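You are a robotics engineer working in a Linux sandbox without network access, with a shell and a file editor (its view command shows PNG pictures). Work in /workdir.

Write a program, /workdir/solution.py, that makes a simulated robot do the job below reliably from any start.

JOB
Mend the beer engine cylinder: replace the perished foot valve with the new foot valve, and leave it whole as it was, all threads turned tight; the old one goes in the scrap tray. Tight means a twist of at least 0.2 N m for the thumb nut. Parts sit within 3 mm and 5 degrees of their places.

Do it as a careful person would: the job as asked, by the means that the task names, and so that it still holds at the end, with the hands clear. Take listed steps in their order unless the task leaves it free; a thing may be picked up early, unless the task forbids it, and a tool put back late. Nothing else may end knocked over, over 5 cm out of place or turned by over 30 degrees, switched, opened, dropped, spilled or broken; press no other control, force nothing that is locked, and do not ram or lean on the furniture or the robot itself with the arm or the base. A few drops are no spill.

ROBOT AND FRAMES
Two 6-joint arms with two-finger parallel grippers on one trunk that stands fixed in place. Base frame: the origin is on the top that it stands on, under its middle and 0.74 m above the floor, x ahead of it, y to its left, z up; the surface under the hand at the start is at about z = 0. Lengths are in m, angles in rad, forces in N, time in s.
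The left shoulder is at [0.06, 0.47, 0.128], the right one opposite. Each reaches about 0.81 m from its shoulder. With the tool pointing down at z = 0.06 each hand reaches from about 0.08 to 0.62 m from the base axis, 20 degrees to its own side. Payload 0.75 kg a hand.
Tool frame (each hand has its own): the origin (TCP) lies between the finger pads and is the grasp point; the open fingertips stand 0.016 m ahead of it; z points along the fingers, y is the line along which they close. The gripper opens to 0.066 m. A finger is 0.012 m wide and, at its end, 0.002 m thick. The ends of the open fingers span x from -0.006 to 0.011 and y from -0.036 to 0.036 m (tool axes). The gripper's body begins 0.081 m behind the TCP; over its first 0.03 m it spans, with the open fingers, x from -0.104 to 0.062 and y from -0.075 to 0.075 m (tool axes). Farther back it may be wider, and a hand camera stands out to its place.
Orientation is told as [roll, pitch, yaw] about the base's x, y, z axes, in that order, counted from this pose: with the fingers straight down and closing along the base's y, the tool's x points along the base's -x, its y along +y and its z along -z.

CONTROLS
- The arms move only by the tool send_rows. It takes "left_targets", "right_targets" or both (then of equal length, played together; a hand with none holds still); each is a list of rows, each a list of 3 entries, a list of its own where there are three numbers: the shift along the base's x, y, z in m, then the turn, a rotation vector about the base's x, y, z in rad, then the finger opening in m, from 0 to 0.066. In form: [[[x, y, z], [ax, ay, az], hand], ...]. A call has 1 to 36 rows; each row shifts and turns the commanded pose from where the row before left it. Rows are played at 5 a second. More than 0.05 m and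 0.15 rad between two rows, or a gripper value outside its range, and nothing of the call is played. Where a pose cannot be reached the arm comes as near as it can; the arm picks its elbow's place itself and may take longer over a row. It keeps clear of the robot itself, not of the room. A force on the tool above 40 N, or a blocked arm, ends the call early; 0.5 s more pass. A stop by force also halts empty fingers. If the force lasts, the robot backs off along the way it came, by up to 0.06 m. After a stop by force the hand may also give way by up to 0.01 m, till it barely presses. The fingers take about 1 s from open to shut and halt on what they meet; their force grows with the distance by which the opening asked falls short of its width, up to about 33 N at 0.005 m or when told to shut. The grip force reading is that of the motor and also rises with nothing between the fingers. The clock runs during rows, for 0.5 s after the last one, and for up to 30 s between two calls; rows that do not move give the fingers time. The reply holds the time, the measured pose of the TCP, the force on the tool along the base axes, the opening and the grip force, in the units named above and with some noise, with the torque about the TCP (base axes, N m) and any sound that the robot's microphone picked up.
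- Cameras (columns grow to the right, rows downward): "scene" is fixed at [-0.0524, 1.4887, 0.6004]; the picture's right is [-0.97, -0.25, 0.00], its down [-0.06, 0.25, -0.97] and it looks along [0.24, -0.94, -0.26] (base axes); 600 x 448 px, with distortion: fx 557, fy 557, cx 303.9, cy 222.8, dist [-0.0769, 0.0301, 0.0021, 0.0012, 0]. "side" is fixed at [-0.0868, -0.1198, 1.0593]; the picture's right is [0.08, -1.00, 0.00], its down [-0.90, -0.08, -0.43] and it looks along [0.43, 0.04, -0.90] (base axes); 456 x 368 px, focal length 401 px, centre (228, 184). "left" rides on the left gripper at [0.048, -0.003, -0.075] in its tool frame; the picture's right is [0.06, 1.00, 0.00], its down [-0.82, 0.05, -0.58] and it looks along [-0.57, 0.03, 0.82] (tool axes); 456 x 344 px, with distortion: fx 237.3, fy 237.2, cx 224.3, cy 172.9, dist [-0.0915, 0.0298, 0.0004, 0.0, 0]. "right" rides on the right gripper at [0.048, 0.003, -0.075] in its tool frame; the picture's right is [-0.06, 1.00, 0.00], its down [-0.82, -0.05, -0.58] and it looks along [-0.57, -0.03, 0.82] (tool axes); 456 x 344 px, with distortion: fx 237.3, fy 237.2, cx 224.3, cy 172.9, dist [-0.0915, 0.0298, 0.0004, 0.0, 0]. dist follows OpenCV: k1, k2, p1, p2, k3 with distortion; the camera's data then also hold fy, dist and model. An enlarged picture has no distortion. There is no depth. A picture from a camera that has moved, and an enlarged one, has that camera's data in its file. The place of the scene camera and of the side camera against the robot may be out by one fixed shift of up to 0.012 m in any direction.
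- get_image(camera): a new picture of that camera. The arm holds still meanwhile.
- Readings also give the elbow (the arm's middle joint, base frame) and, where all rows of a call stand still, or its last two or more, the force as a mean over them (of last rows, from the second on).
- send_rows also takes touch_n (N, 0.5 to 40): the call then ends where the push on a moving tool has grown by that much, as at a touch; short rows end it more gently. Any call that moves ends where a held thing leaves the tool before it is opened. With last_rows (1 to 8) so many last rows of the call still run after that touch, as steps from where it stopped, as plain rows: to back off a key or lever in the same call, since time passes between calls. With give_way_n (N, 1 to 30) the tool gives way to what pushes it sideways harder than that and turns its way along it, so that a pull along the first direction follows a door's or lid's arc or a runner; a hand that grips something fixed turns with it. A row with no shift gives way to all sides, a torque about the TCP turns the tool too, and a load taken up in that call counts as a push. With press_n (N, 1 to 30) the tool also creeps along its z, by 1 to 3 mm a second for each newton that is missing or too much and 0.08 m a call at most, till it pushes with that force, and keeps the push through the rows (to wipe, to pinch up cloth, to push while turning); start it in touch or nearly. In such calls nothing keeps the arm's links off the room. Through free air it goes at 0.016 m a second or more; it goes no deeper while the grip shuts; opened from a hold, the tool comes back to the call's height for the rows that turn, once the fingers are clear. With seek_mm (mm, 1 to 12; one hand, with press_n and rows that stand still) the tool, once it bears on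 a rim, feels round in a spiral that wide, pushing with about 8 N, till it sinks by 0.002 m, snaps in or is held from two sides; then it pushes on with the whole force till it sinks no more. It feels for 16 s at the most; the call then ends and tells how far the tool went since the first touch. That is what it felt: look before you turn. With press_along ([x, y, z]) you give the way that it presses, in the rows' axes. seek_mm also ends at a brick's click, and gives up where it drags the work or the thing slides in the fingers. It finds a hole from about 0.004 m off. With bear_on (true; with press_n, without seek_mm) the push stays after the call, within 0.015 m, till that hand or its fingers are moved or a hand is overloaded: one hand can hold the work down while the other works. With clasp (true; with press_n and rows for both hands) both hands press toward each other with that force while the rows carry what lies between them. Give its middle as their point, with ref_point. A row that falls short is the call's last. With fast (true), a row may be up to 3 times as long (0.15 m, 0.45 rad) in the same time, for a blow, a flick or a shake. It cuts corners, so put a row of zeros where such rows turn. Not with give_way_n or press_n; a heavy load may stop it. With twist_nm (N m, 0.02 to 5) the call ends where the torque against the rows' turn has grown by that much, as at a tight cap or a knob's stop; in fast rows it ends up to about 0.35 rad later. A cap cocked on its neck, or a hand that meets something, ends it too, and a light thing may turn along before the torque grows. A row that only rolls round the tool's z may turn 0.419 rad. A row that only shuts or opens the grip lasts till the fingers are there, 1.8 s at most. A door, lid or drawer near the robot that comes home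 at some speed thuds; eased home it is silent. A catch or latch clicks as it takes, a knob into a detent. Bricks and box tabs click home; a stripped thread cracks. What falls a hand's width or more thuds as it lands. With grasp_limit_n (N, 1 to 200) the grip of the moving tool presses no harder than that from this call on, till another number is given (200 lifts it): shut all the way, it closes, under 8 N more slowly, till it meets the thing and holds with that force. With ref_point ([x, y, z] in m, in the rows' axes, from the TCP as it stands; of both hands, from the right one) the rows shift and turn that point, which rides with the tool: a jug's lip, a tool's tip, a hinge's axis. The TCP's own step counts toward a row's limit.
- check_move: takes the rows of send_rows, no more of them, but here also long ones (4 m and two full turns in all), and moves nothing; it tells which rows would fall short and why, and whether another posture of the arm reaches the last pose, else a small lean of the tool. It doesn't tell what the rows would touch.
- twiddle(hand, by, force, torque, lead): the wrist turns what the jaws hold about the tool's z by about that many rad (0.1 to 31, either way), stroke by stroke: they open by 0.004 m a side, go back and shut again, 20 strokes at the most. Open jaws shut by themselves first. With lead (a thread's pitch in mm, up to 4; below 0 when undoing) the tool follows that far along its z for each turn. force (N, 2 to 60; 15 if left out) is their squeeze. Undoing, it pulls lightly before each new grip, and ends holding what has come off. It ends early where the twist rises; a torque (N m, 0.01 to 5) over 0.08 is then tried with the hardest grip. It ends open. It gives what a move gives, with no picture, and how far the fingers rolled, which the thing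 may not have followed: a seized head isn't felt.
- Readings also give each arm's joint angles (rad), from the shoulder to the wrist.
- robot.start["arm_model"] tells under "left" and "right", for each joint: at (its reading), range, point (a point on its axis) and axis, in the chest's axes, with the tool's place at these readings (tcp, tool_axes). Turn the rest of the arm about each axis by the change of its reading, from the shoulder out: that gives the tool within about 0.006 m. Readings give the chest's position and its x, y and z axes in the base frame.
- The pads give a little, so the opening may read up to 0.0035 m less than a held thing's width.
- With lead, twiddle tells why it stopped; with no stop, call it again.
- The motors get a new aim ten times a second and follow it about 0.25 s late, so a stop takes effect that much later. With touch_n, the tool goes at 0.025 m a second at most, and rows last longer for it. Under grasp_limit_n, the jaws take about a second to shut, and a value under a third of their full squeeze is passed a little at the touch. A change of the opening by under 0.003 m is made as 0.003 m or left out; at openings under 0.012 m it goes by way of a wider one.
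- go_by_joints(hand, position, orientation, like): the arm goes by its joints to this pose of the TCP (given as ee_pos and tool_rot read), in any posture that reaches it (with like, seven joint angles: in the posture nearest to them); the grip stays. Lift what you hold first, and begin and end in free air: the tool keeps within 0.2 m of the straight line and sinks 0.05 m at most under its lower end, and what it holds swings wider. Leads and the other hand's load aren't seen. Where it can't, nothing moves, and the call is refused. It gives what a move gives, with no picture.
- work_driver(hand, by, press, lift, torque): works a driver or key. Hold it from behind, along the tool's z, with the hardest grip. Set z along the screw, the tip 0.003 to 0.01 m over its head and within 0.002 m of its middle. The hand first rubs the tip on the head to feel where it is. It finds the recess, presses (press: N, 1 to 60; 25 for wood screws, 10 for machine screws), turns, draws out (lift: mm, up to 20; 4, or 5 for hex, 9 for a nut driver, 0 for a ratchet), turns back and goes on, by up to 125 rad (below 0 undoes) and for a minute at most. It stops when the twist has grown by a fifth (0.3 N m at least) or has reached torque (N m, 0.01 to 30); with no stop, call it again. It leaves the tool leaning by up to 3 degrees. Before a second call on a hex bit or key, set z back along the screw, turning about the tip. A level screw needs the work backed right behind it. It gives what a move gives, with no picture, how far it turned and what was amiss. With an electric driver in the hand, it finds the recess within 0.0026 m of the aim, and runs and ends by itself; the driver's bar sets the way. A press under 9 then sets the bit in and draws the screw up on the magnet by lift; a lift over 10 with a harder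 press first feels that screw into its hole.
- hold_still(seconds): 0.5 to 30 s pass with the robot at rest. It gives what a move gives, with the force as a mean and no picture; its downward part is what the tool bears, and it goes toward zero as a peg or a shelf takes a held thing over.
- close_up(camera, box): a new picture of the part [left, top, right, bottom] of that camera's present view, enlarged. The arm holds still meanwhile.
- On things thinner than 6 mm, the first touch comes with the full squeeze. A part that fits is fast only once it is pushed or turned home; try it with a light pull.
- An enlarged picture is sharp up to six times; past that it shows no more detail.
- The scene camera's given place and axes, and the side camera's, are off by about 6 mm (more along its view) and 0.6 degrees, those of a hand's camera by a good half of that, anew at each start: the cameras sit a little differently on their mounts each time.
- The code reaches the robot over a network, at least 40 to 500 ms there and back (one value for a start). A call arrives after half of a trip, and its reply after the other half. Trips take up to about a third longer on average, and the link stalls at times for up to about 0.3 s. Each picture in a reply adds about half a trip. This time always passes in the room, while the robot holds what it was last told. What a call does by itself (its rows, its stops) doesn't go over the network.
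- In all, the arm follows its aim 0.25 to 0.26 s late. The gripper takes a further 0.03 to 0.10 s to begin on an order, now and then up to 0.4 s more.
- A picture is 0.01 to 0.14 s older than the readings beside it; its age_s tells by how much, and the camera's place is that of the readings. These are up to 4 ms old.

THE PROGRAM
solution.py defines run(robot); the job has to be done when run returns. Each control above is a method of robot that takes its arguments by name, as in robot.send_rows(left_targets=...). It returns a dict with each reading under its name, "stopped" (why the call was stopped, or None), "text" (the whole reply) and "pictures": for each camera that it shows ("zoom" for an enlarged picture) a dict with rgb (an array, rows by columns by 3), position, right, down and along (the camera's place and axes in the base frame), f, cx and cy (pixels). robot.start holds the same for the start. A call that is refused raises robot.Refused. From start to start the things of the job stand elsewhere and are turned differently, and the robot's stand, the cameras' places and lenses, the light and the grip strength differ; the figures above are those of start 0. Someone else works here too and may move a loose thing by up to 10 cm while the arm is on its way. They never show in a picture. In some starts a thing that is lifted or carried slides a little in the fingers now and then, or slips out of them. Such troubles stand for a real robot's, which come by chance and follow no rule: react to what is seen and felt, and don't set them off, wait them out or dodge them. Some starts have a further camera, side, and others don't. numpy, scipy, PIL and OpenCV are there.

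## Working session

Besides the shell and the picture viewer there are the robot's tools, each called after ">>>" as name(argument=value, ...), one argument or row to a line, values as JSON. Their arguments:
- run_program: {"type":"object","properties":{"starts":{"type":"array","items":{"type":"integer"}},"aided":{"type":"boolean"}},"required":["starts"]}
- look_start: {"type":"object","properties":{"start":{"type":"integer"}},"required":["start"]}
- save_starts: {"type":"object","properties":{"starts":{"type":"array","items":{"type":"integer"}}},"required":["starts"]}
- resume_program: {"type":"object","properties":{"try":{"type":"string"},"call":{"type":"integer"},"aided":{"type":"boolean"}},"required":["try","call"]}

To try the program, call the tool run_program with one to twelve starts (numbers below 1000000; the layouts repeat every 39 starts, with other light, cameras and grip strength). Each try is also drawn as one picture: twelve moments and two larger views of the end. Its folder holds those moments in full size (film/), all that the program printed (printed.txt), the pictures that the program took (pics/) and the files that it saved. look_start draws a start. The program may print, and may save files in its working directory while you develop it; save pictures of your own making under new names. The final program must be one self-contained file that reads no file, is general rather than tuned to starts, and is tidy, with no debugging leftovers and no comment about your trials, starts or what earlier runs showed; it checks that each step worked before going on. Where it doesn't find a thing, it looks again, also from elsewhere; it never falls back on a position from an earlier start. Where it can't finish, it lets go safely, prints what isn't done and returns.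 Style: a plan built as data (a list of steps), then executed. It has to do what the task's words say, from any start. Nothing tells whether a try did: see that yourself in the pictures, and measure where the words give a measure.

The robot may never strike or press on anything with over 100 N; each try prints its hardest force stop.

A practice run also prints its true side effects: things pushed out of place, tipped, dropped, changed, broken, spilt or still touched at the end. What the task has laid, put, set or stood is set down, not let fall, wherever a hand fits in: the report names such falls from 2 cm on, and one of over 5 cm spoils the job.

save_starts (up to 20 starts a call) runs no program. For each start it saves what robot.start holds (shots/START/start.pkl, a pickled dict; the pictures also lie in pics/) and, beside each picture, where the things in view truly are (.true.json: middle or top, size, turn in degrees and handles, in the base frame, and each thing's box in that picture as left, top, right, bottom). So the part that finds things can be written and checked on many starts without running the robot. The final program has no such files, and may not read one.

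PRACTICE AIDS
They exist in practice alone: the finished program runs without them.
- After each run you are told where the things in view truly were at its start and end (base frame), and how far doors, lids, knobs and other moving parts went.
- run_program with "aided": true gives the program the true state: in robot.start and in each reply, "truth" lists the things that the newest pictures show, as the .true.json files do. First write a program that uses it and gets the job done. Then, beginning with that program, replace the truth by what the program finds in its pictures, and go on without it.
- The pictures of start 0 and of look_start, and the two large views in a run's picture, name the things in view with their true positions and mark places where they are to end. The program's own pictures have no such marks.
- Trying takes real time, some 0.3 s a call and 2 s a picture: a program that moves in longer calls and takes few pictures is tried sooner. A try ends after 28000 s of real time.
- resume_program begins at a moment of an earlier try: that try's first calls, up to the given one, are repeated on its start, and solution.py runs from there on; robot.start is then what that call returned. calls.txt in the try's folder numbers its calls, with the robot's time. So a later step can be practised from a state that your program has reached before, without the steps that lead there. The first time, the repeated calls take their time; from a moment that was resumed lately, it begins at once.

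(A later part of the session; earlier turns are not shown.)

```bash
cd /workdir && cat src/d_arm.py src/e_bench.py
```

```text
# ---------------------------------------------------------------- the arm

JOINTS = [0, 1, 3, 4, 5, 6]


class Chain:
    """The arm's joints as the readings have them."""

    def __init__(self, model, chest):
        self.at = np.array(model["at"])[JOINTS]
        self.axes = unit(np.array(model["axis"])[JOINTS])
        self.points = np.array(model["point"])[JOINTS] + chest
        self.limits = np.array(model["range"])[JOINTS]
        self.tool = pose(np.array(model["tcp"]) + chest, Rotation.from_matrix(np.array(model["tool_axes"]).T).as_matrix())
        self.span = np.linalg.norm(np.diff(self.points[[1, 2, 4]], axis=0), axis=1).sum()
        self.wrist = apply(inv(self.tool), self.points[4])

    def frames(self, q):
        """Each joint's axis, a point on it, and the tool's pose."""
        T, axes, points = np.eye(4), [], []
        for axis, point, R in zip(self.axes, self.points, rot(self.axes * (q - self.at)[:, None])):
            axes.append(T[:3, :3] @ axis)
            points.append(apply(T, point))
            T = T @ pose(point - R @ point, R)
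        return np.array(axes), np.array(points), T @ self.tool

    def jacobian(self, q):
        axes, points, tool = self.frames(q)
        return np.vstack([np.cross(axes, tool[:3, 3] - points).T, axes.T])

    def solve(self, goal):
        """Joint angles for a tool pose with the elbow up, or None where they don't reach it with room to spare."""
        away = apply(goal, self.wrist) - self.points[1]
        if np.linalg.norm(away) > self.span - 0.008 or np.hypot(*away[:2]) < 0.11:
            return None
        heading = np.arctan2(away[1], away[0])
        q = np.array([heading * self.axes[0, 2], 0, 1.5, 0, 1.6, wrap(tool_angles(goal)[0] - heading) * self.axes[5, 2]])
        for _ in range(25):
            miss = gap_between(self.frames(q)[2], goal)
            if np.abs(miss).max() < 1e-4:
                q[5] = wrap(q[5])
                return q if (q > self.limits[:, 0] + 0.04).all() and (q < self.limits[:, 1] - 0.04).all() else None
            J = self.jacobian(q)
            q = q + np.clip(np.linalg.solve(J.T @ J + 1e-5 * np.eye(6), J.T @ miss), -0.4, 0.4)
        return None


class Calibration:
    """What lies between the readings and the truth, fitted to the hand camera's sights of the base and the fingers.

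    Its numbers: 6 joint offsets, 4 joints' give under weight, the arm's stand (3), the tool on the wrist (5),
    the camera on the tool (6), and the cylinder's base on the bench (3).
    """

    MEAN = np.r_[np.zeros(6), np.array([0.0, 0.1, 0.9, 0.3]) * DEG, np.zeros(17)]
    SPREAD = np.r_[0.02, 0.015, 0.015, 0.05, 0.03, 0.05, np.array([0.1, 0.2, 0.3, 0.3]) * DEG, 0.001, 0.003, 0.003,
                   0.0007, 0.0007, 0.001, 0.003, 0.003, [0.004] * 3, [0.006] * 3, 0.025, 0.025, 0.12]
    MOUNT, BENCH = slice(18, 24), slice(24, 27)

    def __init__(self, chain):
        self.chain, self.x = chain, self.MEAN.copy()
        self.cov = np.diag(self.SPREAD ** 2)
        self.guess = np.eye(4)
        self.sights, self.finger_sights = [], []

    @property
    def base(self):
        x, y, yaw = self.x[self.BENCH]
        return self.guess @ standing(x, y, 0, yaw)

    @property
    def mount(self):
        return nudged(np.eye(4), self.x[self.MOUNT])

    def levers(self, q):
        """The first 18 numbers' ways of moving the tool, as twists in the robot's axes."""
        axes, points, tool = self.chain.frames(q)
        weights = [(1, 0.8, (points[1] + points[2]) / 2), (2, 0.6, (points[2] + points[4]) / 2),
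                   (4, 0.4, (points[4] + points[5]) / 2), (5, 0.5, apply(tool, (-0.008, 0, -0.1)))]
        torque = [sum(np.cross(at - points[j], -9.81 * mass * UP) @ axes[j] for link, mass, at in weights if link >= j)
                  for j in range(1, 5)]
        turns = np.vstack([np.cross(points, axes).T, axes.T])
        return np.hstack([turns, turns[:, 1:5] * torque, adjoint(pose(points[1]))[:, 2:5], adjoint(tool)[:, :5]])

    def to_bench(self, levers):
        """The motion that takes a read pose to the true one, in the axes of the cylinder's base."""
        x, E = self.x, inv(self.base)
        stages = [levers[:, 10:13] @ x[10:13]]
        stages += [levers[:, j] * x[j] + (levers[:, 5 + j] * x[5 + j] if 1 <= j <= 4 else 0) for j in range(6)]
        for twist in stages + [levers[:, 13:18] @ x[13:18]]:
            shift, turn = twist[:3], twist[3:]
            E = E @ pose(shift + np.cross(turn, shift) / 2 + np.cross(turn, np.cross(turn, shift)) / 6, rot(turn))
        return E

    def camera(self, told, levers):
        return self.to_bench(levers) @ told @ self.mount

    def expect(self, told, levers):
        """The base in the camera's axes, and how the numbers move it."""
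        T = inv(self.camera(told, levers))
        return T, np.hstack([-adjoint(inv(self.base)) @ levers, -adjoint(inv(T)), np.eye(6)[:, [0, 1, 5]]])

    @staticmethod
    def wobble(T, size=1.0):
        """The covariance of what the numbers can't describe, for a thing at T in the camera's axes."""
        return doubt(T, pose((0, 0, 0.05)), [0.0004 * size] * 3, [0.002 * size] * 3)

    def solve(self):
        for _ in range(2):
            H = np.diag(self.SPREAD ** -2.0)
            g = H @ (self.MEAN - self.x)
            for k, (told, levers, fit) in enumerate(self.sights):
                T, J = self.expect(told, levers)
                newest = k == len(self.sights) - 1
                info = np.linalg.solve(np.eye(6) + fit.info @ self.wobble(T, 0.25 if newest else 1.0), fit.info)
                miss = step_between(T, fit.T)
                if not newest and k > 1:
                    info = info / (1 + miss @ info @ miss / 40)
                H += J.T @ info @ J
                g += J.T @ info @ miss
            for nominal, fit in self.finger_sights:
                T = inv(nominal @ self.mount)
                J = -adjoint(inv(T))
                H[self.MOUNT, self.MOUNT] += J.T @ fit.info @ J
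                g[self.MOUNT] += J.T @ fit.info @ step_between(T, fit.T)
            self.cov = np.linalg.inv(H)
            self.x = self.x + self.cov @ g


class Arm:
    """The left arm, moved and measured in true poses on the bench."""

    def __init__(self, robot):
        self.robot, self.reply = robot, robot.start
        self.chain = Chain(robot.start["arm_model"]["left"], np.array(robot.start["chest position"]))
        self.cal = Calibration(self.chain)
        self.asked, self.aim = OPEN, -UP
        self.play = np.array([0.006, 0.008, 0.008, 0.0025, 0.0025, 0.004])
        self.lag, self.way = np.zeros(6), np.zeros(6)

    @property
    def q(self):
        return np.array(self.reply["left_joint angles"])[JOINTS]

    @property
    def read(self):
        return pose(self.reply["left_ee_pos"], Rotation.from_euler("xyz", self.reply["left_tool_rot"]).as_matrix() @ TOOL_DOWN)

    @property
    def to_bench(self):
        return self.cal.to_bench(self.cal.levers(self.q))

    @property
    def tool(self):
        return self.to_bench @ self.read

    @property
    def waist(self):
        return apply(inv(self.cal.base), self.chain.points[0]) * (1, 1, 0)

    @property
    def opening(self):
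        return self.reply["left_opening"]

    def heading(self, place):
        away = place - self.waist
        return np.arctan2(away[1], away[0])

    def call(self, control, **arguments):
        try:
            self.reply = getattr(self.robot, control)(**arguments)
        except self.robot.Refused as refusal:
            raise Trouble(f"a move was refused ({refusal})")
        return self.reply["stopped"]

    def rows(self, steps, **options):
        """Play rows of shift and turn. A stop is a trouble unless one was asked for; returns whether that came."""
        for first in range(0, len(steps), 36):
            some = steps[first:first + 36]
            stopped = self.call("send_rows", left_targets=[[s[:3].tolist(), s[3:].tolist(), self.asked] for s in some], **options)
            if stopped:
                log("   STOP", stopped)  #D
                if "now the measured" in stopped:
                    self.aim = self.read[:3, 2]
                if "twist_nm" in options and "torque" in stopped:
                    return True
                raise Trouble(f"the arm was stopped ({stopped})")
            for step in some:
                self.aim = rot(step[3:]) @ self.aim
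        return False

    def grip(self, opening):
        self.asked = float(opening)
        self.rows([np.zeros(6)] * 2)

    def reading_for(self, goal):
        """The pose and joint angles that are read when the tool is truly at goal; None where it can't be."""
        read = inv(self.to_bench) @ goal
        for _ in range(2):
            q = self.chain.solve(read)
            if q is None:
                return None, None
            read = inv(self.cal.to_bench(self.cal.levers(q))) @ goal
        return read, q

    def turn_to(self, q):
        """About how far the tool's yaw changes on the way to these joint angles."""
        return sum((q[j] - self.q[j]) * self.chain.axes[j, 2] for j in (0, 5))

    def take_up(self, change):
        """What the joints' commands need beyond a change of their angles to get through their friction."""
        way = np.sign(change)
        moving = np.abs(change) > (0.0004, 0.0004, 0.0004, 0.001, 0.001, 0.002)
        return moving * way * np.maximum(self.play - way * self.lag, 0.0007)

    def note_lag(self, asked, moved):
        """Follow where each joint stands in its dead band, and learn the band's width from reversals."""
        self.lag = self.lag + asked - moved
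        for j in np.flatnonzero(np.abs(moved) > 0.0015):
            way = np.sign(moved[j])
            if way == -self.way[j] and abs(moved[j]) < 0.03:
                self.play[j] = np.clip(self.play[j] + 0.2 * (way * self.lag[j] - self.play[j]), 0.001, 0.016)
            self.way[j], self.lag[j] = way, way * self.play[j]
        self.lag = np.clip(self.lag, -2 * self.play, 2 * self.play)

    def go(self, goal, speed=0.15, arch=((0, 1), (0, 0)), touching=False):
        """One straight move; arch gives heights above that line at shares of its length."""
        start, turn = self.read, 0.0
        end = inv(self.to_bench) @ goal
        short = np.abs(gap_between(start, end) / (0.02, 0.02, 0.02, 0.1, 0.1, 0.1)).max() < 1
        if not short:
            end, q = self.reading_for(goal)
            if end is None:
                raise Trouble("the arm does not reach there")
            turn = self.turn_to(q)
        shares, heights = np.array(arch, float)
        rate = gap_between(*between(start, end, turn, (0.5, 0.51))) * 100
        legs = np.outer(np.diff(shares), rate) + np.outer(np.diff(heights), np.eye(6)[2])
        times = np.r_[0, np.cumsum(np.maximum(np.linalg.norm(legs[:, :3], axis=1) / (speed / 5),
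                                              np.linalg.norm(legs[:, 3:], axis=1) / 0.11) + 1e-9)]
        ticks = np.linspace(0, times[-1], int(np.ceil(times[-1])) + 1)
        path = [raised(T, height) for T, height in
                zip(between(start, end, turn, np.interp(ticks, times, shares)), np.interp(ticks, times, heights))]
        steps = [gap_between(a, b) for a, b in zip(path, path[1:])]
        J = self.chain.jacobian(self.q)
        change = np.linalg.solve(J, steps[0]) * len(steps)
        extra = self.take_up(change)
        self.rows([steps[0] + J @ extra] + steps[1:])
        if short and not touching:
            self.note_lag(change + extra, np.linalg.solve(J, gap_between(start, self.read)))
        else:
            last = change if short else np.linalg.solve(self.chain.jacobian(self.q), steps[-1]) * min(len(steps), 3)
            self.lag = np.clip(self.lag + last + extra * short, -self.play, self.play)
            self.way = np.where(np.abs(last) > 2 * self.play, np.sign(last), 0)

    def plumb(self, goal, speed=0.08):
        """Straight up or down to goal, in stages that each make up for the last one's drift."""
        height = self.tool[2, 3] - goal[2, 3]
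        for left in np.linspace(height, 0, int(abs(height) / 0.045) + 2)[1:]:
            self.go(raised(goal, left), speed)

    def trim(self, goal, point):
        """Bring a point that rides with the tool over its goal with the wrist alone, which has the least friction."""
        J, start, end = self.chain.jacobian(self.q), self.read, inv(self.to_bench) @ goal
        lever = np.vstack([(J[:3] + np.cross(J[3:].T, start[:3, :3] @ point).T)[:2], J[5]])
        miss = np.r_[(apply(end, point) - apply(start, point))[:2], gap_between(start, end)[5]]
        change = np.r_[0, 0, 0, np.linalg.solve(lever[:, 3:], miss)]
        asked = np.clip(change, -0.03, 0.03) + self.take_up(change)
        self.rows([J @ asked])
        self.note_lag(asked, np.linalg.solve(J, gap_between(start, self.read)))

    def settle(self, goal, within=0.0008, point=(0, 0, TIP_Z), speed=0.04):
        """Go to goal and correct until the point is over its place."""
        for attempt in range(8):
            miss, turn = apply(goal, point) - apply(self.tool, point), gap_between(self.tool, goal)[3:]
            if attempt < 4 and (np.hypot(*miss[:2]) > 0.002 or abs(miss[2]) > 0.0015 or np.hypot(*turn[:2]) > 0.9 * DEG):
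                self.go(goal, speed)
            elif np.hypot(*miss[:2]) > within or abs(turn[2]) > 0.002 + 12 * within:
                self.trim(goal, point)
            else:
                return

    def roll(self, angle, rise=0.0, rate=0.41, **options):
        """Turn the wrist alone; a positive angle turns clockwise, seen from above."""
        n = max(int(np.ceil(abs(angle) / rate)), 1)
        return self.rows([np.r_[UP * rise, self.aim * angle] / n] * n, **options)

    def take_aim(self):
        """Order the present pose outright, after which the commanded way of the tool's z is known."""
        read = self.read
        self.call("go_by_joints", hand="left", position=read[:3, 3].tolist(), like=np.insert(self.q, 2, 0.0).tolist(),
                  orientation=Rotation.from_matrix(read[:3, :3] @ TOOL_DOWN).as_euler("xyz").tolist())
        self.aim = read[:3, 2]


class Eye:
    """The left hand's camera."""

    def __init__(self, arm):
        self.arm = arm
        self.lens = View(arm.robot.start["pictures"]["left"])
        self.mounts = [inv(arm.read) @ self.lens.told]

    @property
    def nominal(self):
        return nudged(self.mounts[0], np.median([step_between(self.mounts[0], m) for m in self.mounts], 0))

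    @property
    def mount(self):
        return self.nominal @ self.arm.cal.mount

    def picture(self, points=None, margin=10):
        """A picture, enlarged to these points if there are any, with the camera's true pose."""
        arm = self.arm
        if points is None:
            view = View(arm.robot.get_image(camera="left")["pictures"]["left"])
        else:
            pixels = self.lens.project(apply(inv(arm.tool @ self.mount), points))
            size = np.array([self.lens.width, self.lens.height])
            lo, hi = np.clip(pixels.min(0) - margin, 0, size), np.clip(pixels.max(0) + margin, 0, size)
            half = size / 2 * np.clip(((hi - lo) / size).max(), 1 / 5, 1)
            middle = np.clip((lo + hi) / 2, half, size - half)
            box = [int(round(v)) for v in (*(middle - half), *(middle + half))]
            view = View(arm.robot.close_up(camera="left", box=box)["pictures"]["zoom"])
        if len(self.mounts) < 15:
            self.mounts.append(inv(arm.read) @ view.told)
        return view, arm.cal.camera(view.told, arm.cal.levers(arm.q))


# ---------------------------------------------------------------- the bench

CELL, HALF = 0.004, 0.6
TALL = 0.09


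def grid(middle, half, step):
    side = np.arange(-half, half + step / 2, step)
    return np.stack(np.meshgrid(middle[0] + side, middle[1] + side, [0.0], indexing="ij"), -1)[:, :, 0]


def distance_to(mask):
    return cv2.distanceTransform((~mask).astype(np.uint8), cv2.DIST_L2, 5) * CELL


class Bench:
    """Where the things are, in the axes of the cylinder's base, and the room that they leave."""

    def __init__(self):
        self.floor = grid((0, 0), HALF, CELL)
        self.bare = np.zeros(self.floor.shape[:2], bool)
        self.things, self.last, self.reliefs = {}, {}, {}

    def note(self, name, T):
        self.things[name] = self.last[name] = T
        self.reliefs.clear()

    def forget(self, name):
        self.reliefs.clear()
        return self.things.pop(name, None)

    def on_cylinder(self, name):
        place = self.things[name][:3, 3]
        return name == "base" or (np.hypot(*place[:2]) < 0.06 and place[2] > 0.012)

    def cells(self, points):
        return tuple(np.clip(np.round((points[:, :2] + HALF) / CELL).astype(int), 0, len(self.floor) - 1).T)

    def relief(self, margin=0.0, but=()):
        """The height of the highest thing within margin of each cell."""
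        key = margin, tuple(but)
        if key not in self.reliefs:
            if margin:
                size = 2 * round(margin / CELL) + 1
                heights = cv2.dilate(self.relief(0.0, but), cv2.getStructuringElement(cv2.MORPH_ELLIPSE, (size, size)))
            else:
                heights = np.full(self.bare.shape, -0.002, np.float32)
                for name in set(self.things) - set(but):
                    points = apply(self.things[name], KINDS[name].skin)
                    np.maximum.at(heights, self.cells(points), points[:, 2].astype(np.float32))
            self.reliefs[key] = heights
        return self.reliefs[key]

    def rise(self, points, margin, but=()):
        """How far points have to rise to be above everything within margin of them."""
        return (self.relief(margin, but)[self.cells(points)] - points[:, 2]).max()

    def room(self, points, but=()):
        """The widest of some margins that points keep from everything."""
        return next((m for m in (0.028, 0.02, 0.012, 0.008, 0.004) if self.rise(points, m, but) < 0), 0.0)

    def scan(self, view, camera, odd, covered):
        """Note which of the cells that a picture shows are bare wood."""
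        seen = apply(inv(camera), self.floor)
        pixels = view.project(seen)
        shown = view.inside(pixels, 4) & (np.linalg.norm(seen, axis=-1) < 0.6)
        shown &= sample(covered.astype(np.float32), pixels) == 0
        self.bare[shown] = sample(odd, pixels)[shown] < 0.5

    def free_place(self, name, waist):
        """The best place to stand a part: on bare wood, in easy reach, and out of the way of the work; or None."""
        part, relief = KINDS[name], self.relief(0.0, (name,))
        reach = np.linalg.norm(self.floor - waist, axis=-1)
        around = distance_to(~self.bare | (relief > 0)) - part.radius
        slack = [around - 0.03, reach - 0.23, 0.46 - reach]
        if part.skin[:, 2].max() > TALL:
            slack.append(distance_to(relief > TALL) - part.radius - 0.05)
            slack += [np.linalg.norm(self.floor - self.things[site][:3, 3], axis=-1) - 0.15
                      for site in ("base", "new valve", "tray") if site in self.things]
        else:
            slack.append(distance_to(relief > TALL) - (0.15 if len(part.tilts) > 1 else 0.1))
        score = np.minimum(np.min(slack, 0), 0.01) - 0.06 * np.linalg.norm(self.floor, axis=-1)
        score[(around < 0.012) | (reach < 0.19) | (reach > 0.52)] = -np.inf
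        return self.floor[np.unravel_index(score.argmax(), score.shape)] if np.isfinite(score.max()) else None
```

```bash
cd /workdir && cat src/f_hand.py src/g_sight.py
```

```text
# ---------------------------------------------------------------- getting about

HEADROOM = 0.045


class Hand:
    """Moves the hand, and what it holds, clear of the things on the bench."""

    def __init__(self, arm, bench):
        self.arm, self.bench = arm, bench
        self.held = self.hold = self.width = None

    @property
    def load(self):
        """The held part's solids, as the fingers squash them."""
        part, way = KINDS[self.held], self.hold[1, :3]
        squash = pose(axes=np.eye(3) - np.outer(way, way) * max(1 - (self.arm.opening + 0.0016) / self.width, 0))
        return [Placed(solid, squash) for solid in part.solids] if part.soft else part.solids

    def points(self, T, opening, load=True):
        """Points all over the hand and its load at T, the lower the farther they are from the fingertips."""
        points = hand_points(round(opening + 0.002, 2))
        slack = 0.07 * np.linalg.norm(points - UP * TIP_Z, axis=1)
        points = apply(T, points) - UP * slack[:, None]
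        if self.held and load:
            return np.vstack([points, apply(T @ self.hold, KINDS[self.held].skin[::2])])
        return points

    def tool_for(self, T):
        """The tool's pose that has the held part's foot at T; it leans no more for a swung part than there is room."""
        part, tool = KINDS[self.held], T @ inv(self.hold)
        if part.lean and np.hypot(*T[:2, 3]) < 0.02:
            proper = T @ inv(part.hold)
            turn = gap_between(proper, tool)[3:]
            axes = rot(unit(turn) * min(np.linalg.norm(turn), 1.2 * DEG)) @ proper[:3, :3]
            tool = pose(T[:3, 3] - axes @ self.hold[:3, 3], axes)
        return tool

    def hover(self, T, opening, least=0.0):
        """T, raised till the hand and its load are well above everything near them."""
        points = self.points(T, opening)
        return raised(T, max(self.bench.rise(points, 0.024) + 0.013, HEADROOM - points[:, 2].min(), least))

    def posture(self, T):
        """The joint angles for T, or None where the arm falls short or its links would touch something."""
        q = self.arm.reading_for(T)[1]
        if q is None:
            return None
        shoulder, elbow, wrist = apply(self.arm.to_bench, self.arm.chain.frames(q)[1][[1, 2, 4]])
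        links = np.vstack([spaced((shoulder + elbow) / 2, elbow, 0.01), spaced(elbow, wrist, 0.01)])
        return q if self.bench.rise(links - UP * 0.035, 0.04, ("arm's foot",)) < 0 else None

    def choose(self, options, opening, but=()):
        """Of options, each a tool pose, a penalty and a value, the value of the one that is easiest to get at, or None."""
        ranked = []
        for T, penalty, value in options:
            room = self.bench.room(self.points(T, opening, False), but)
            roll = wrap(tool_angles(T)[0] - self.arm.heading(T[:3, 3])) * self.arm.chain.axes[5, 2]
            if room:
                ranked.append((penalty + 0.024 / room + 0.1 * abs(roll - self.arm.q[5]) + 0.05 * roll ** 2, T, value, room))
        for _, T, value, room in sorted(ranked, key=lambda entry: entry[0]):
            if self.posture(T) is not None and self.posture(self.hover(T, opening, 0.02)) is not None:
                log(f"   choose room {room} yaw {dg(tool_angles(T)[0])} lean {dg(tool_angles(T)[1])} at {mm(T[:3, 3])}")  #D
                return value
        return None

    def rise(self):
        """Straight up into free air."""
        top = self.hover(self.arm.tool, self.arm.opening)
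        if top[2, 3] > self.arm.tool[2, 3] + 0.005:
            self.arm.plumb(top)

    def arch(self, start, goal, turn, opening):
        """The heights above the straight way that clear everything on it, or None if they are out of reach."""
        shares = np.linspace(0, 1, int(np.linalg.norm(gap_between(start, goal)[:3]) / 0.015 + abs(turn) / 0.12) + 4)
        line = between(start, goal, turn, shares)
        need = np.array([self.hover(T, opening)[2, 3] for T in line])
        need[1:-1] = np.max([need[:-2], need[1:-1], need[2:]], 0)
        tops = np.minimum(np.maximum.accumulate(need), np.maximum.accumulate(need[::-1])[::-1])
        heights = tops - [T[2, 3] for T in line]
        for T, height in list(zip(line, heights))[2:-1:3]:
            if self.posture(spin_about(raised(T, height), self.arm.heading(T[:3, 3]))) is None:
                return None
        return np.r_[0, shares, 1], np.r_[0, heights, 0]

    def route(self, goal, opening):
        """Legs over everything on the way to a goal in free air; where that is out of reach, by a nearer way."""
        arm, q = self.arm, self.posture(goal)
        if q is None:
            return None
        start, turn = arm.tool, arm.turn_to(q)
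        arch = self.arch(start, goal, turn, opening)
        if arch is not None:
            return [(goal, arch)]
        yaw = tool_angles(between(start, goal, turn, [0.5])[0])[0]
        for share in (0, 1, 0.5):
            for reach in (0.33, 0.26, 0.4):
                place = arm.waist + reach * unit((start + (goal - start) * share)[:3, 3] * (1, 1, 0) - arm.waist)
                via = self.hover(pose(place, tool_axes(yaw)), opening)
                legs = [(b, self.arch(a, b, turn / 2, opening)) for a, b in ((start, via), (via, goal))]
                if self.posture(via) is not None and all(arch is not None for _, arch in legs):
                    log("   via", mm(via[:3, 3]))  #D
                    return legs
        return None

    def reach(self, goal, opening=None):
        """Go to a goal in free air, if there is a way; returns whether there is."""
        self.rise()
        legs = self.route(goal, max(self.arm.opening, opening or 0))
        for T, arch in legs or ():
            self.arm.asked = self.arm.asked if opening is None else opening
            self.arm.go(T, arch=arch)
        return legs is not None

    def travel(self, goal, opening=None):
        if not self.reach(goal, opening):
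            raise Trouble("the arm finds no way there")

    def shut(self, name, width):
        """Grip a part, and take it off the bench's list."""
        self.arm.grip(0)
        log(f"   shut on {name}: {mm(self.arm.opening)}")  #D
        if not width - (max(0.35 * width, 0.005) if KINDS[name].soft else 0.005) < self.arm.opening < width + 0.003:
            raise Trouble(f"the fingers did not get the {name}")
        hold = inv(self.arm.tool) @ self.bench.forget(name)
        gripped = apply(hold, UP * apply(inv(hold), PADS)[2])
        self.held, self.hold, self.width = name, pose((0, -gripped[1], 0)) @ hold, width

    def let_go(self, opening):
        self.bench.note(self.held, self.arm.tool @ self.hold)
        self.held = None
        self.arm.grip(opening)


def spin_about(T, yaw):
    """The tool pose T, turned about its own z to this yaw."""
    return pose(T[:3, 3], tool_axes(yaw, tool_angles(T)[1]))


# ---------------------------------------------------------------- looking

SIDES = ((0, 8), (65, 10), (-65, 10), (0, 24), (120, 0), (-120, 0), (0, -8))
SWEEP = ((0.18, 0.2), (0.0, 0.2), (-0.12, 0.05), (0.03, -0.15), (0.15, 0.0), (0.13, -0.22), (-0.15, -0.12))


class Lookout:
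    """Finds the things with the hand's camera, and keeps the arm's calibration."""

    def __init__(self, hand):
        self.hand, self.arm, self.bench = hand, hand.arm, hand.bench
        self.eye, self.wood = Eye(hand.arm), None
        self.landmark = CYLINDER.solids

    def screens(self, camera, but=()):
        """All that may hide something from the camera, in its axes."""
        tool, hand = inv(self.eye.mount), self.hand
        bodies = [(fingers(self.arm.opening, 0.0007), tool)]
        if hand.held and hand.held not in but:
            bodies.append((hand.load, tool @ hand.hold))
        return bodies + [(KINDS[name].solids, inv(camera) @ T) for name, T in self.bench.things.items() if name not in but]

    def stand_off(self, target, turn, lean, distance=0.33):
        """Bring the camera to where it sees target from one side; returns whether the arm gets there."""
        T = pose(axes=tool_axes(self.arm.heading(target) + turn * DEG)) @ pitched(-lean * DEG)
        ahead = self.eye.mount[:3, 3] + distance * np.array([-np.sin(18 * DEG), 0, np.cos(18 * DEG)])
        return self.hand.reach(self.hand.hover(pose(target - apply(T, ahead)) @ T, OPEN), None if self.hand.held else OPEN)

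    def views(self, target, distance=0.3):
        """Stand off from target on one side after another."""
        return (True for turn, lean in SIDES if self.stand_off(target, turn, lean, distance))

    def sight(self, picture=None):
        """Correct the calibration by a sight of the cylinder's base; returns whether it was recognised."""
        cal, whole = self.arm.cal, self.landmark is CYLINDER.solids
        view, camera = picture or self.eye.picture(BASE.skin[::40], 25 if len(cal.sights) < 3 else 6)
        levers = cal.levers(self.arm.q)
        T, J = cal.expect(view.told, levers)
        others = self.screens(camera, self.bench.things if whole else ("base",))
        fit = locate(view, self.landmark, T, J @ cal.cov @ J.T + cal.wobble(T, 2), others)
        dev_fit("sight", view, self.landmark, T, fit, others, inv(self.eye.mount))  #D
        if fit.share < 0.5 or fit.count < 40:
            return False
        cal.sights.append((view.told, levers, fit))
        cal.solve()
        return True

    def sight_fingers(self):
        """Correct the camera's place on the hand by a sight of the fingertips against bare wood."""
        arm, cal = self.arm, self.arm.cal
        arm.grip(0.035)
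        view, _ = self.eye.picture(apply(arm.tool, [(0.01, y, z) for y in (-0.026, 0.026) for z in (TIP_Z, -0.012)]), 15)
        T = inv(self.eye.mount)
        A = adjoint(inv(T))
        fit = locate(view, fingers(arm.opening), T, A @ cal.cov[cal.MOUNT, cal.MOUNT] @ A.T + cal.wobble(T, 0.5))
        dev_fit("fingers", view, fingers(arm.opening), T, fit, ())  #D
        if fit.share < 0.5:
            return False
        cal.finger_sights.append((self.eye.nominal, fit))
        cal.solve()
        return True

    def find_cylinder(self):
        """Look over the bench from high up, and make the cylinder's base the origin."""
        arm, cal = self.arm, self.arm.cal
        for heading, lean in ((-55, 10), (-25, 10), (-85, 10), (-55, 25), (-55, -3)):
            arm.go(standing(*arm.waist[:2], 0.33, heading * DEG) @ pose((0.22, 0, 0), TOOL_DOWN) @ pitched(-lean * DEG))
            view, camera = self.eye.picture()
            self.wood = np.median(view.tint[:view.height // 4], (0, 1)) if self.wood is None else self.wood
            mask, shown = view.likeness(self.wood, CYLINDER.tint), ~view.covered(self.screens(camera))
            for T in likely_poses(view, camera, mask, shown, CYLINDER, grid(camera[:3, 3], 0.45, 0.005).reshape(-1, 3), 5):
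                cal.guess = T
                if self.sight((view, camera)):
                    return
                cal.guess = np.eye(4)
        raise Trouble("the cylinder was not found")

    def has_tint(self, view, kind, T, others):
        """Whether a thing that is known by its tint shows it, at T in the camera's axes."""
        if kind.tint is None:
            return True
        marks = apply(T, kind.marks)
        pixels = view.project(marks[~hidden(marks, np.zeros(3), others)])
        return sample(view.likeness(self.wood, kind.tint), pixels).sum() > 0.15 * view.inside(pixels).sum()

    def fit(self, name, guesses, picture=None, shift=0.003, turn=2.0):
        """Fit a thing at the best of some guesses and note its pose; returns whether it was recognised."""
        kind = KINDS[name]
        view, camera = picture or self.eye.picture(np.vstack([apply(T, kind.skin[::11]) for T in guesses]), 12)
        others, fits = self.screens(camera, (name,)), []
        for T in guesses:
            lift, lean = (0.004, 5 * DEG if tilt_of(T) > 0.2 else DEG) if isinstance(kind, Part) else (0.00005, 0.01 * DEG)
            spread = doubt(T, pose(apply(T, kind.marks.mean(0))), (shift, shift, lift), (lean, lean, turn * DEG))
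            fits.append(locate(view, kind.solids, inv(camera) @ T, spread, others, 3 if len(guesses) < 3 else 1))
        fit = max(fits, key=lambda fit: fit.share * fit.count / (fit.count + 20))
        dev_fit(name, view, kind.solids, inv(camera) @ guesses[[f is fit for f in fits].index(True)], fit, others, camera=camera)  #D
        if fit.share < kind.share + 0.1 * (shift > 0.003) or fit.count < 30 or not self.has_tint(view, kind, fit.T, others):
            return False
        self.bench.note(name, camera @ fit.T)
        return True

    def glance(self, wanted=(), around=(0, 0), half=0.45):
        """Take in all that the camera sees: the wanted things, if they are in view, and where the wood is bare."""
        view, camera = self.eye.picture()
        for name in wanted:
            kind = KINDS[name]
            mask, shown = view.likeness(self.wood, kind.tint), ~view.covered(self.screens(camera))
            places = grid(around, half, max(0.003, kind.radius / 25)).reshape(-1, 3)
            places = places[np.linalg.norm(places - self.arm.waist, axis=1) < 0.72]
            for T in likely_poses(view, camera, mask, shown, kind, places, 3):
                shifts = [apply(T, kind.marks.mean(0)) - apply(rest, kind.marks.mean(0)) for rest in kind.rests]
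                guesses = [pose(shift * (1, 1, 0)) @ rest for shift, rest in zip(shifts, kind.rests)]
                if self.fit(name, guesses, (view, camera) if kind.radius > 0.1 else None, 0.006, 6):
                    break
        self.bench.scan(view, camera, view.likeness(self.wood, None), view.covered(self.screens(camera)))
        dev_glance(self, view, camera)  #D

    def missing(self, names):
        return [name for name in names if name not in self.bench.things]

    def sweep(self, needed, least=0):
        """Look over the bench, from one side after another, till the needed things are found."""
        looks = 0
        for turn, lean in SIDES[:4]:
            for x, y in SWEEP:
                if looks >= least and not self.missing(needed):
                    return
                if self.stand_off(np.array([x, y, 0]), turn, lean + 6, 0.36):
                    self.glance(self.missing(needed))
                    looks += 1
        if self.missing(needed):
            raise Trouble("not found: " + ", ".join(self.missing(needed)))

    def find(self, name):
        """Look for a thing that is not where it was: in its seat, toppled there, round about, then all over the bench."""
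        kind, last = KINDS[name], self.bench.last[name]
        self.bench.forget(name)
        log(f"   find {name}")  #D
        place = apply(last, kind.middle) * (1, 1, 0)
        by_seat = name in SEATS and np.hypot(*(last - SEATS[name])[:2, 3]) < 0.03
        for _ in self.views(place + by_seat * UP * SEATS.get(name, last)[2, 3] / 2):
            if by_seat and self.fit(name, [raised(SEATS[name], height) for height in (0, 0.006, 0.012)], None, 0.004, 6):
                return
            if self.fit(name, [pose((last - rest)[:3, 3] * (1, 1, 0)) @ rest for rest in kind.rests], None, 0.005, 6):
                return
            self.glance([name], place, 0.2)
            if name in self.bench.things:
                return
        self.sweep([name])

    def confirm(self, name):
        """Look whether a thing is where it was; if it isn't, find it. Returns whether it was there."""
        T = self.bench.things[name]
        if self.fit(name, [T]):
            return np.abs(step_between(T, self.bench.things[name]) / ((0.008,) * 3 + (0.2,) * 3)).max() < 1
        self.find(name)
        return False

    def regard_load(self):
        """Measure how the held part sits in the fingers, in which it may have slid or swung."""
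        hand, part, mount = self.hand, KINDS[self.hand.held], self.eye.mount
        view, camera = self.eye.picture(apply(self.arm.tool @ hand.hold, part.skin[::7]), 16)
        others, down = self.screens(camera, (hand.held, *self.bench.things)), -self.arm.tool[2, :3]
        pads, fits = pose(PADS), []
        for swings in ((0,), (-4, 4, -9, 9, -15, 15)):
            for drop, swing in [(drop, swing) for drop in (0, 0.003, 0.006, 0.009) for swing in swings]:
                guess = pose(down * drop) @ pads @ pitched(swing * DEG) @ inv(pads) @ hand.hold
                spread = doubt(guess, pads, (0.0012, 0.0005, 0.001), np.array([0.5, 0.5 if part.soft else 1.2, 1]) * DEG)
                fit = locate(view, hand.load, inv(mount) @ guess, spread, others, 1)
                fits.append((fit.share - 5 * drop - 0.06 * bool(swing), len(fits), fit))
            merit, _, fit = max(fits)
            if merit > part.share + 0.08:
                break
        dev_fit("held", view, hand.load, inv(mount) @ hand.hold, fit, others, camera=mount)  #D
        log("     ", np.round([f[0] for f in fits[:10]], 2))  #D
        if fit.share < part.share:
            raise Trouble(f"the {hand.held} was not made out in the fingers")
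        hand.hold = mount @ fit.T
```

```bash
cd /workdir && cat src/h_work.py src/i_plan.py
```

```text
# ---------------------------------------------------------------- the work

SWING = 2.8
FREE_NUT = 0.171
SNUG, TIGHT = 0.13, 0.3
PECKS = [(0, 0)] + [0.00055 * np.sqrt(k) * np.array([np.cos(2.4 * k), np.sin(2.4 * k)]) for k in range(16)]


class Fitter:
    """The steps of the job; each may be begun again after a trouble."""

    def __init__(self, robot):
        self.arm, self.bench = Arm(robot), Bench()
        self.hand = Hand(self.arm, self.bench)
        self.look = Lookout(self.hand)

    def survey(self):
        """Find the cylinder, calibrate the arm on it, and find the other things."""
        arm, bench, look = self.arm, self.bench, self.look
        if not arm.cal.sights:
            look.find_cylinder()
        bench.note("base", np.eye(4))
        for name in ["old valve", "cage"] + OUTSIDE:
            bench.note(name, SEATS[name])
        sights = 0
        for turn, lean in SIDES:
            bench.note("arm's foot", pose(arm.waist))
            bench.note("mast", inv(arm.cal.base))
            if sights < 4 and look.stand_off(UP * 0.05, turn, lean, 0.34):
                sights += look.sight()
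        if sights < 3:
            raise Trouble("the cylinder was not made out from enough sides")
        look.sweep(["leaflet", "tray", "new valve"], 4)
        if not any(look.sight_fingers() for _ in look.views(self.clear_place("cage"), 0.25)):
            raise Trouble("the fingers were not made out")

    def clear_place(self, name):
        """A place to stand a part, which has just been seen to be free."""
        seen = None
        for x, y in SWEEP:
            place = self.bench.free_place(name, self.arm.waist)
            if place is not None and seen is not None and np.linalg.norm(place - seen) < 0.05:
                return place
            seen = np.array([x, y, 0]) if place is None else place
            if any(self.look.views(seen)):
                self.look.glance()
        if place is None:
            raise Trouble(f"there is no free place for the {name}")
        return place

    def grips(self, name):
        """The proper grips on an upright part, as options for the hand; each gives the part's pose and its hold."""
        part, T = KINDS[name], self.bench.things[name]
        if tilt_of(T) > 12 * DEG:
            return []
        seated = self.bench.on_cylinder(name)
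        poses = [standing(*T[:3, 3], angle * DEG + (0 if seated else yaw_of(T)))
                 for angle in (part.seat_spins if seated else part.spins)]
        return [(T @ inv(part.hold), 0.6 * (seated and k > 0), (T, part.hold)) for k, T in enumerate(poses)]

    def slanted_grips(self, name):
        """Grips across a round part in any pose; the best let it be set down the most upright."""
        part, T = KINDS[name], self.bench.things[name]
        tilt, options = tilt_of(T), []
        spins = [np.arctan2(-T[2, 1], -T[2, 0])] if np.sin(tilt) > 0.25 else np.array(ALL_ROUND) * DEG
        for slant in np.arange(0, np.pi, 6 * DEG):
            end = part.rest_for(slant)
            leans = abs(tilt - slant), abs(end - slant)
            for angle, flip in [(angle, flip) for angle in spins for flip in (0, np.pi) if max(leans) < MOST_LEAN]:
                hold = inv(pose(UP * part.girth[0]) @ pitched(-slant) @ pose(axes=tool_axes(flip)) @ pose(-PADS - (0.003, 0, 0)))
                options.append((T @ spin(angle) @ inv(hold), 2 * max(leans) + 3 * end, (T @ spin(angle), hold)))
        return options

    def best_grip(self, name, grips, opening):
        bench = self.bench
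        beside = [other for other in bench.things if other == name or bench.on_cylinder(name) and bench.on_cylinder(other)]
        return self.hand.choose(grips(name), opening, beside)

    def take(self, name, grips, width):
        """Grip a part and lift it clear; grips gives the ways to do so from where it is."""
        arm, bench, hand, look = self.arm, self.bench, self.hand, self.look
        opening = min(width + 0.018, OPEN)
        for _ in range(4):
            grip = self.best_grip(name, grips, opening)
            if grip is None:
                raise Trouble(f"the hand has no room at the {name}")
            T, hold = grip
            bench.note(name, T)
            hand.travel(hand.hover(T @ inv(hold), opening, 0.02), opening)
            if bench.on_cylinder(name):
                look.sight()
            if look.confirm(name):
                break
        else:
            raise Trouble(f"the {name} does not stay where it is seen")
        goal = bench.things[name] @ inv(hold)
        arm.plumb(raised(goal, 0.022))
        arm.settle(raised(goal, 0.022), 0.001)
        arm.settle(goal, speed=0.03)
        dev_show(self, "grip at", goal)  #D
        hand.shut(name, width)
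        arm.go(raised(arm.tool, 0.015), 0.03, touching=True)
        hand.rise()

    def set_down(self, places, opening, but=()):
        """Set the held part down in the best of some poses, each with its penalty."""
        hand, name = self.hand, self.hand.held
        T = hand.choose([(T @ inv(hand.hold), penalty, T) for T, penalty in places], opening, but)
        if T is None:
            raise Trouble(f"the hand has no room to set the {name} down")
        hand.travel(hand.hover(T @ inv(hand.hold), opening, 0.02))
        self.look.regard_load()
        self.lower(T)
        hand.let_go(opening)
        hand.rise()

    def lower(self, T):
        """Bring the held part straight down till it just bears on what is under it at T."""
        arm, goal = self.arm, self.hand.tool_for(T)
        if arm.tool[2, 3] > goal[2, 3] + 0.012:
            arm.plumb(raised(goal, 0.007), 0.06)
        arm.go(goal, 0.015, touching=True)
        for _ in range(5):
            height = arm.tool[2, 3]
            dev_show(self, "lowered", goal)  #D
            arm.rows([np.r_[0, 0, -0.0012, 0, 0, 0]])
            if height - arm.tool[2, 3] < 0.0005:
                break
        dev_show(self, "bears", goal)  #D

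    def put_by(self, name, place):
        """Set the held part down on the bench, as upright as the grip allows, and look how it has come to rest."""
        part = KINDS[name]
        tilt = part.rest_for(np.arccos(np.clip(-self.hand.hold[2, 2], -1, 1)))
        places = [(pose(place) @ part.resting(tilt, angle * DEG), 0) for angle in ALL_ROUND]
        self.set_down(places, min(self.hand.width + 0.018, OPEN))
        self.look.confirm(name)

    def stand_up(self, name):
        """Have a part stand where the hand has room for the proper grip; one that lies is turned up in stages."""
        part, bench, hand = KINDS[name], self.bench, self.hand
        for _ in range(8):
            if hand.held != name:
                if self.best_grip(name, self.grips, part.opening) is not None:
                    return
                if part.girth is None:
                    raise Trouble(f"the hand has no room at the {name}")
                place = apply(bench.things[name], part.middle) * (1, 1, 0)
                if "rack" not in bench.things and any(self.look.views(place)):
                    self.look.glance(["rack"], place, 0.1)
                self.take(name, self.slanted_grips, part.girth[1])
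            self.put_by(name, self.clear_place(name))
        raise Trouble(f"the {name} does not stand")

    def fetch(self, name):
        """Have a part in the proper grip."""
        part, hand = KINDS[name], self.hand
        if hand.held != name or hand.width != part.width or tilt_of(inv(part.hold) @ hand.hold) > 10 * DEG:
            self.stand_up(name)
            self.take(name, self.grips, part.width)

    def park(self, name):
        """Take a part off the cylinder and stand it on the bench."""
        if self.hand.held == name or self.bench.on_cylinder(name):
            place = self.clear_place(name)
            self.fetch(name)
            self.put_by(name, place)

    def in_tray(self, name):
        place = apply(inv(self.bench.things["tray"]) @ self.bench.things[name], KINDS[name].middle)
        return np.abs(place / (0.05, 0.036, 0.035)).max() < 1

    def scrap(self, name):
        """Set a part down in the scrap tray."""
        arm, bench, look, part = self.arm, self.bench, self.look, KINDS[name]
        if self.hand.held != name and self.in_tray(name):
            return
        self.fetch(name)
        any(look.views(bench.things["tray"][:3, 3]))
        look.confirm("tray")
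        tray = bench.things["tray"]
        places = [(pose(apply(tray, (x, y, 0.004))) @ part.resting(-lean * DEG, arm.heading(tray[:3, 3])) @ spin(angle * DEG),
                   lean / 8 + 40 * np.hypot(x, y))
                  for x, y in ((0, 0), (0.02, 0), (-0.02, 0)) for lean in (0, 12, 24) for angle in ALL_ROUND[::2]]
        self.set_down(places, 0.026)
        any(look.views(tray[:3, 3]))
        look.confirm("tray")
        if not self.in_tray(name):
            look.confirm(name)
            raise Trouble(f"the {name} is not in the tray")

    def enter(self, T, gate, host):
        """Feed the held part, upright as at T, into a close fit; where it stays on the rim, try beside."""
        arm, hand = self.arm, self.hand
        top = self.bench.things[host]
        centre = T[:2, 3] + 0.5 * apply(top, UP * (gate - top[2, 3]))[:2]
        for attempt, aside in enumerate(PECKS):
            above = pose((*(centre + aside), gate + 0.003), T[:3, :3])
            arm.plumb(hand.tool_for(raised(above, 0.001)), 0.02 if attempt else 0.06)
            if attempt % 6 == 2 or (not attempt and gate == max(KINDS[hand.held].gates)):
                self.look.regard_load()
                self.look.sight()
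            goal, foot = hand.tool_for(above), hand.hold[:3, 3]
            arm.settle(goal, 0.0004, foot, 0.02)
            dev_show(self, f"gate {gate} try {attempt}", goal, foot)  #D
            for _ in range(4):
                height = apply(arm.tool, foot)[2]
                arm.go(raised(goal, height - above[2, 3] - 0.0035), 0.01, touching=True)
                dev_show(self, "  in?", goal, foot)  #D
                if apply(arm.tool, foot)[2] < gate - 0.0025:
                    return
                if height < gate + 0.0015 and apply(arm.tool, foot)[2] > height - 0.001:
                    break
        raise Trouble(f"the {hand.held} does not go in")

    def seat(self, name):
        """Put a part in its place on the cylinder."""
        bench, hand, part = self.bench, self.hand, KINDS[name]
        self.fetch(name)
        seats = [(SEATS[name] @ spin(angle * DEG), 2.0 * bool(angle)) for angle in part.seat_spins]
        T = hand.choose([(hand.tool_for(T), penalty, T) for T, penalty in seats], part.opening,
                        [n for n in bench.things if bench.on_cylinder(n)])
        if T is None:
            raise Trouble(f"the hand has no room at the {name}'s seat")
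        hand.travel(hand.hover(hand.tool_for(T), part.opening))
        self.look.regard_load()
        for gate, host in part.gates.items():
            self.enter(T, gate, host)
        self.lower(T)
        hand.let_go(part.opening)
        hand.rise()
        self.look.sight()
        self.look.confirm(name)
        self.check_seat(name)

    def check_seat(self, name):
        T = self.bench.things[name]
        if np.linalg.norm(T[:3, 3] - SEATS[name][:3, 3]) > 0.0028 or tilt_of(T) > 3 * DEG:
            raise Trouble(f"the {name} does not sit in its place")

    def wind(self, end):
        """Turn the open fingers to one end of the wrist's swing."""
        self.arm.roll(self.arm.q[5] - end)

    def nut_grip(self, T):
        """The tool's pose, at its present yaw, with a nut at T on its axis."""
        return pose(T[:3, 3] + UP * (NUT.tip + TIP_Z), tool_axes(tool_angles(self.arm.tool)[0]))

    def over_rod(self, name, opening=None):
        """Bring the hand over a nut's rod, ready for pure turns of the wrist."""
        place = SEATS[name][:3, 3] + UP * 0.03
        self.hand.travel(self.hand.hover(pose(place, tool_axes(self.arm.heading(place))), NUT.opening, 0.025), opening)
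        self.arm.take_aim()

    def unscrew(self, name):
        """Spin a nut off its rod and stand it on the bench."""
        arm, bench, hand, look = self.arm, self.bench, self.hand, self.look
        place = self.clear_place(name)
        if hand.held != name and bench.on_cylinder(name):
            self.over_rod(name, NUT.opening - 0.008)
            look.sight()
            look.landmark = BASE.solids
            look.confirm(name)
            for _ in range(14):
                self.wind(-SWING)
                T = bench.things[name]
                arm.settle(self.nut_grip(T), 0.001, speed=0.05)
                hand.shut(name, NUT.width)
                height = arm.tool[2, 3]
                arm.roll(-2 * SWING, 0.008 if T[2, 3] > FREE_NUT - 0.0022 else 0.001)
                dev_show(self, "stroke", self.nut_grip(T))  #D
                if arm.tool[2, 3] > height + 0.0035:
                    break
                hand.let_go(NUT.opening - 0.008)
                bench.note(name, raised(T, min(PITCH * SWING / np.pi, FREE_NUT - T[2, 3])))
            else:
                raise Trouble(f"the {name} does not come off")
        if hand.held == name:
            self.put_by(name, place)

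    def start_nut(self, name):
        """Put a nut on its rod and turn it till the thread takes."""
        arm, hand = self.arm, self.hand
        if hand.held == name or not self.on_rod(self.bench.things[name]):
            self.fetch(name)
            self.over_rod(name)
            self.wind(SWING)
            self.look.regard_load()
            T = standing(*SEATS[name][:2, 3], FREE_NUT, yaw_of(arm.tool @ hand.hold))
            self.enter(T, ROD_TOP, "base")
            self.lower(T)
            arm.roll(2 * SWING, -PITCH, twist_nm=TIGHT)
            hand.let_go(NUT.opening - 0.008)

    def on_rod(self, T):
        return np.hypot(T[0, 3], abs(T[1, 3]) - ROD_Y) < 0.004 and 0.15 < T[2, 3] < ROD_TOP - 0.002

    def stroke(self, name, angle, rate=0.41, twist=TIGHT):
        """Turn a nut down its rod; returns whether the twist was reached."""
        arm, T = self.arm, self.bench.things[name]
        self.wind(angle / 2)
        arm.settle(self.nut_grip(T), 0.001, speed=0.05)
        self.hand.shut(name, NUT.width)
        tight = arm.roll(angle, -PITCH * angle / (2 * np.pi), rate, twist_nm=twist)
        dev_show(self, f"stroke {angle:.1f}", self.nut_grip(T))  #D
        self.hand.let_go(NUT.opening - 0.008)
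        self.bench.note(name, raised(T, -PITCH * (angle / 2 - arm.q[5]) / (2 * np.pi)))
        return tight

    def gap_under(self, name):
        """Look how far a nut stands above the cover."""
        self.over_rod(name, NUT.opening - 0.008)
        self.look.confirm("cover")
        self.look.confirm(name)
        gap = (inv(self.bench.things["cover"]) @ self.bench.things[name] - inv(SEATS["cover"]) @ SEATS[name])[2, 3]
        log("   gap", mm(gap), dev_truth("nut", "cover"))  #D
        return gap

    def run_down(self, name):
        """Spin a nut down till it all but touches the cover, which one tight nut alone would tip."""
        for _ in range(6):
            self.start_nut(name)
            gap = self.gap_under(name)
            if self.on_rod(self.bench.things[name]):
                if gap < 0.0008:
                    return
                angle = 2 * np.pi * (gap - (0.0012 if gap > 0.0025 else 0.0004)) / PITCH
                count = int(np.ceil(angle / (2 * SWING)))
                if any(self.stroke(name, angle / count) for _ in range(count)):
                    raise Trouble(f"the {name} binds on its rod")
        raise Trouble(f"the {name} does not run down")

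    def tighten(self, name, twist):
        """Turn a nut slowly till the wrist feels the twist."""
        self.over_rod(name, NUT.opening - 0.008)
        self.look.confirm(name)
        if not any(self.stroke(name, 3.6, 0.1, twist) for _ in range(6)):
            raise Trouble(f"the {name} does not come tight")

    def withdraw(self):
        """Leave the hand open and high above the bench, near the arm's foot."""
        heading = self.arm.heading(np.zeros(3)) + 30 * DEG
        self.hand.travel(standing(*self.arm.waist[:2], 0.3, heading) @ pose((0.22, 0, 0), TOOL_DOWN), OPEN)

    def free_hand(self):
        """After a trouble: give up a part that has left the fingers or is fast on its rod, and get into free air."""
        arm, hand, name = self.arm, self.hand, self.hand.held
        if name:
            arm.grip(0)
            if arm.opening < hand.width / 2:
                log("   DROPPED", name, mm((arm.tool @ hand.hold)[:3, 3]))  #D
                hand.let_go(0.0)
                self.bench.forget(name)
            elif self.on_rod(arm.tool @ hand.hold):
                hand.let_go(NUT.opening)
        elif not arm.asked:
            arm.grip(min(arm.opening + 0.018, OPEN))
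        hand.rise()

    def recover(self):
        """Get ready to begin a step again, and find what has been lost."""
        self.free_hand()
        for name in self.look.missing(self.bench.last):
            if name != self.hand.held:
                self.look.find(name)

    def give_up(self):
        """Set down what is in the hand, and take the hand clear."""
        self.free_hand()
        self.bench.last = dict(self.bench.things)
        if self.hand.held:
            self.put_by(self.hand.held, self.clear_place(self.hand.held))
        self.withdraw()


# ---------------------------------------------------------------- the plan

PLAN = [
    (Fitter.survey, (), "find the things"),
    (Fitter.stand_up, ("new valve",), "stand the new valve upright"),
    (Fitter.unscrew, ("left nut",), "take off the left nut"),
    (Fitter.unscrew, ("right nut",), "take off the right nut"),
    (Fitter.park, ("cover",), "take off the cover"),
    (Fitter.park, ("piston",), "take out the piston"),
    (Fitter.park, ("barrel",), "take off the barrel"),
    (Fitter.park, ("cage",), "take out the valve cage"),
    (Fitter.scrap, ("old valve",), "put the perished valve in the scrap tray"),
    (Fitter.seat, ("new valve",), "fit the new valve"),
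    (Fitter.seat, ("cage",), "put back the valve cage"),
    (Fitter.seat, ("barrel",), "put back the barrel"),
    (Fitter.seat, ("piston",), "put back the piston"),
    (Fitter.seat, ("cover",), "put back the cover"),
    (Fitter.run_down, ("left nut",), "run the left nut down"),
    (Fitter.run_down, ("right nut",), "run the right nut down"),
    (Fitter.tighten, ("right nut", SNUG), "turn the right nut snug"),
    (Fitter.tighten, ("left nut", TIGHT), "tighten the left nut"),
    (Fitter.tighten, ("right nut", TIGHT), "tighten the right nut"),
    (Fitter.tighten, ("left nut", TIGHT), "make sure that the left nut is still tight"),
    (Fitter.withdraw, (), "take the hand clear"),
]
ATTEMPTS = 4


def carry_out(fitter, step, arguments, purpose):
    """Do one step, beginning it again after a trouble; returns whether it got done."""
    for attempt in range(ATTEMPTS):
        try:
            if attempt:
                fitter.recover()
            step(fitter, *arguments)
            return True
        except Trouble as trouble:
            print(f"Trouble while trying to {purpose}: {trouble}")
            dev_trouble(fitter, trouble)  #D
    return False


def run(robot):
    fitter, first = dev_begin(robot)  #D
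    fitter = Fitter(robot)  #F
    for number, (step, arguments, purpose) in enumerate(PLAN):
        if number < first: continue  #D
        if dev_step(fitter, number, purpose): return  #D
        if not carry_out(fitter, step, arguments, purpose):
            carry_out(fitter, Fitter.give_up, (), "let go safely")
            print("Not done: " + "; ".join(purpose for _, _, purpose in PLAN[number:]))
            return
    print("The cylinder is whole again with its new valve, and the old one is in the scrap tray.")
```

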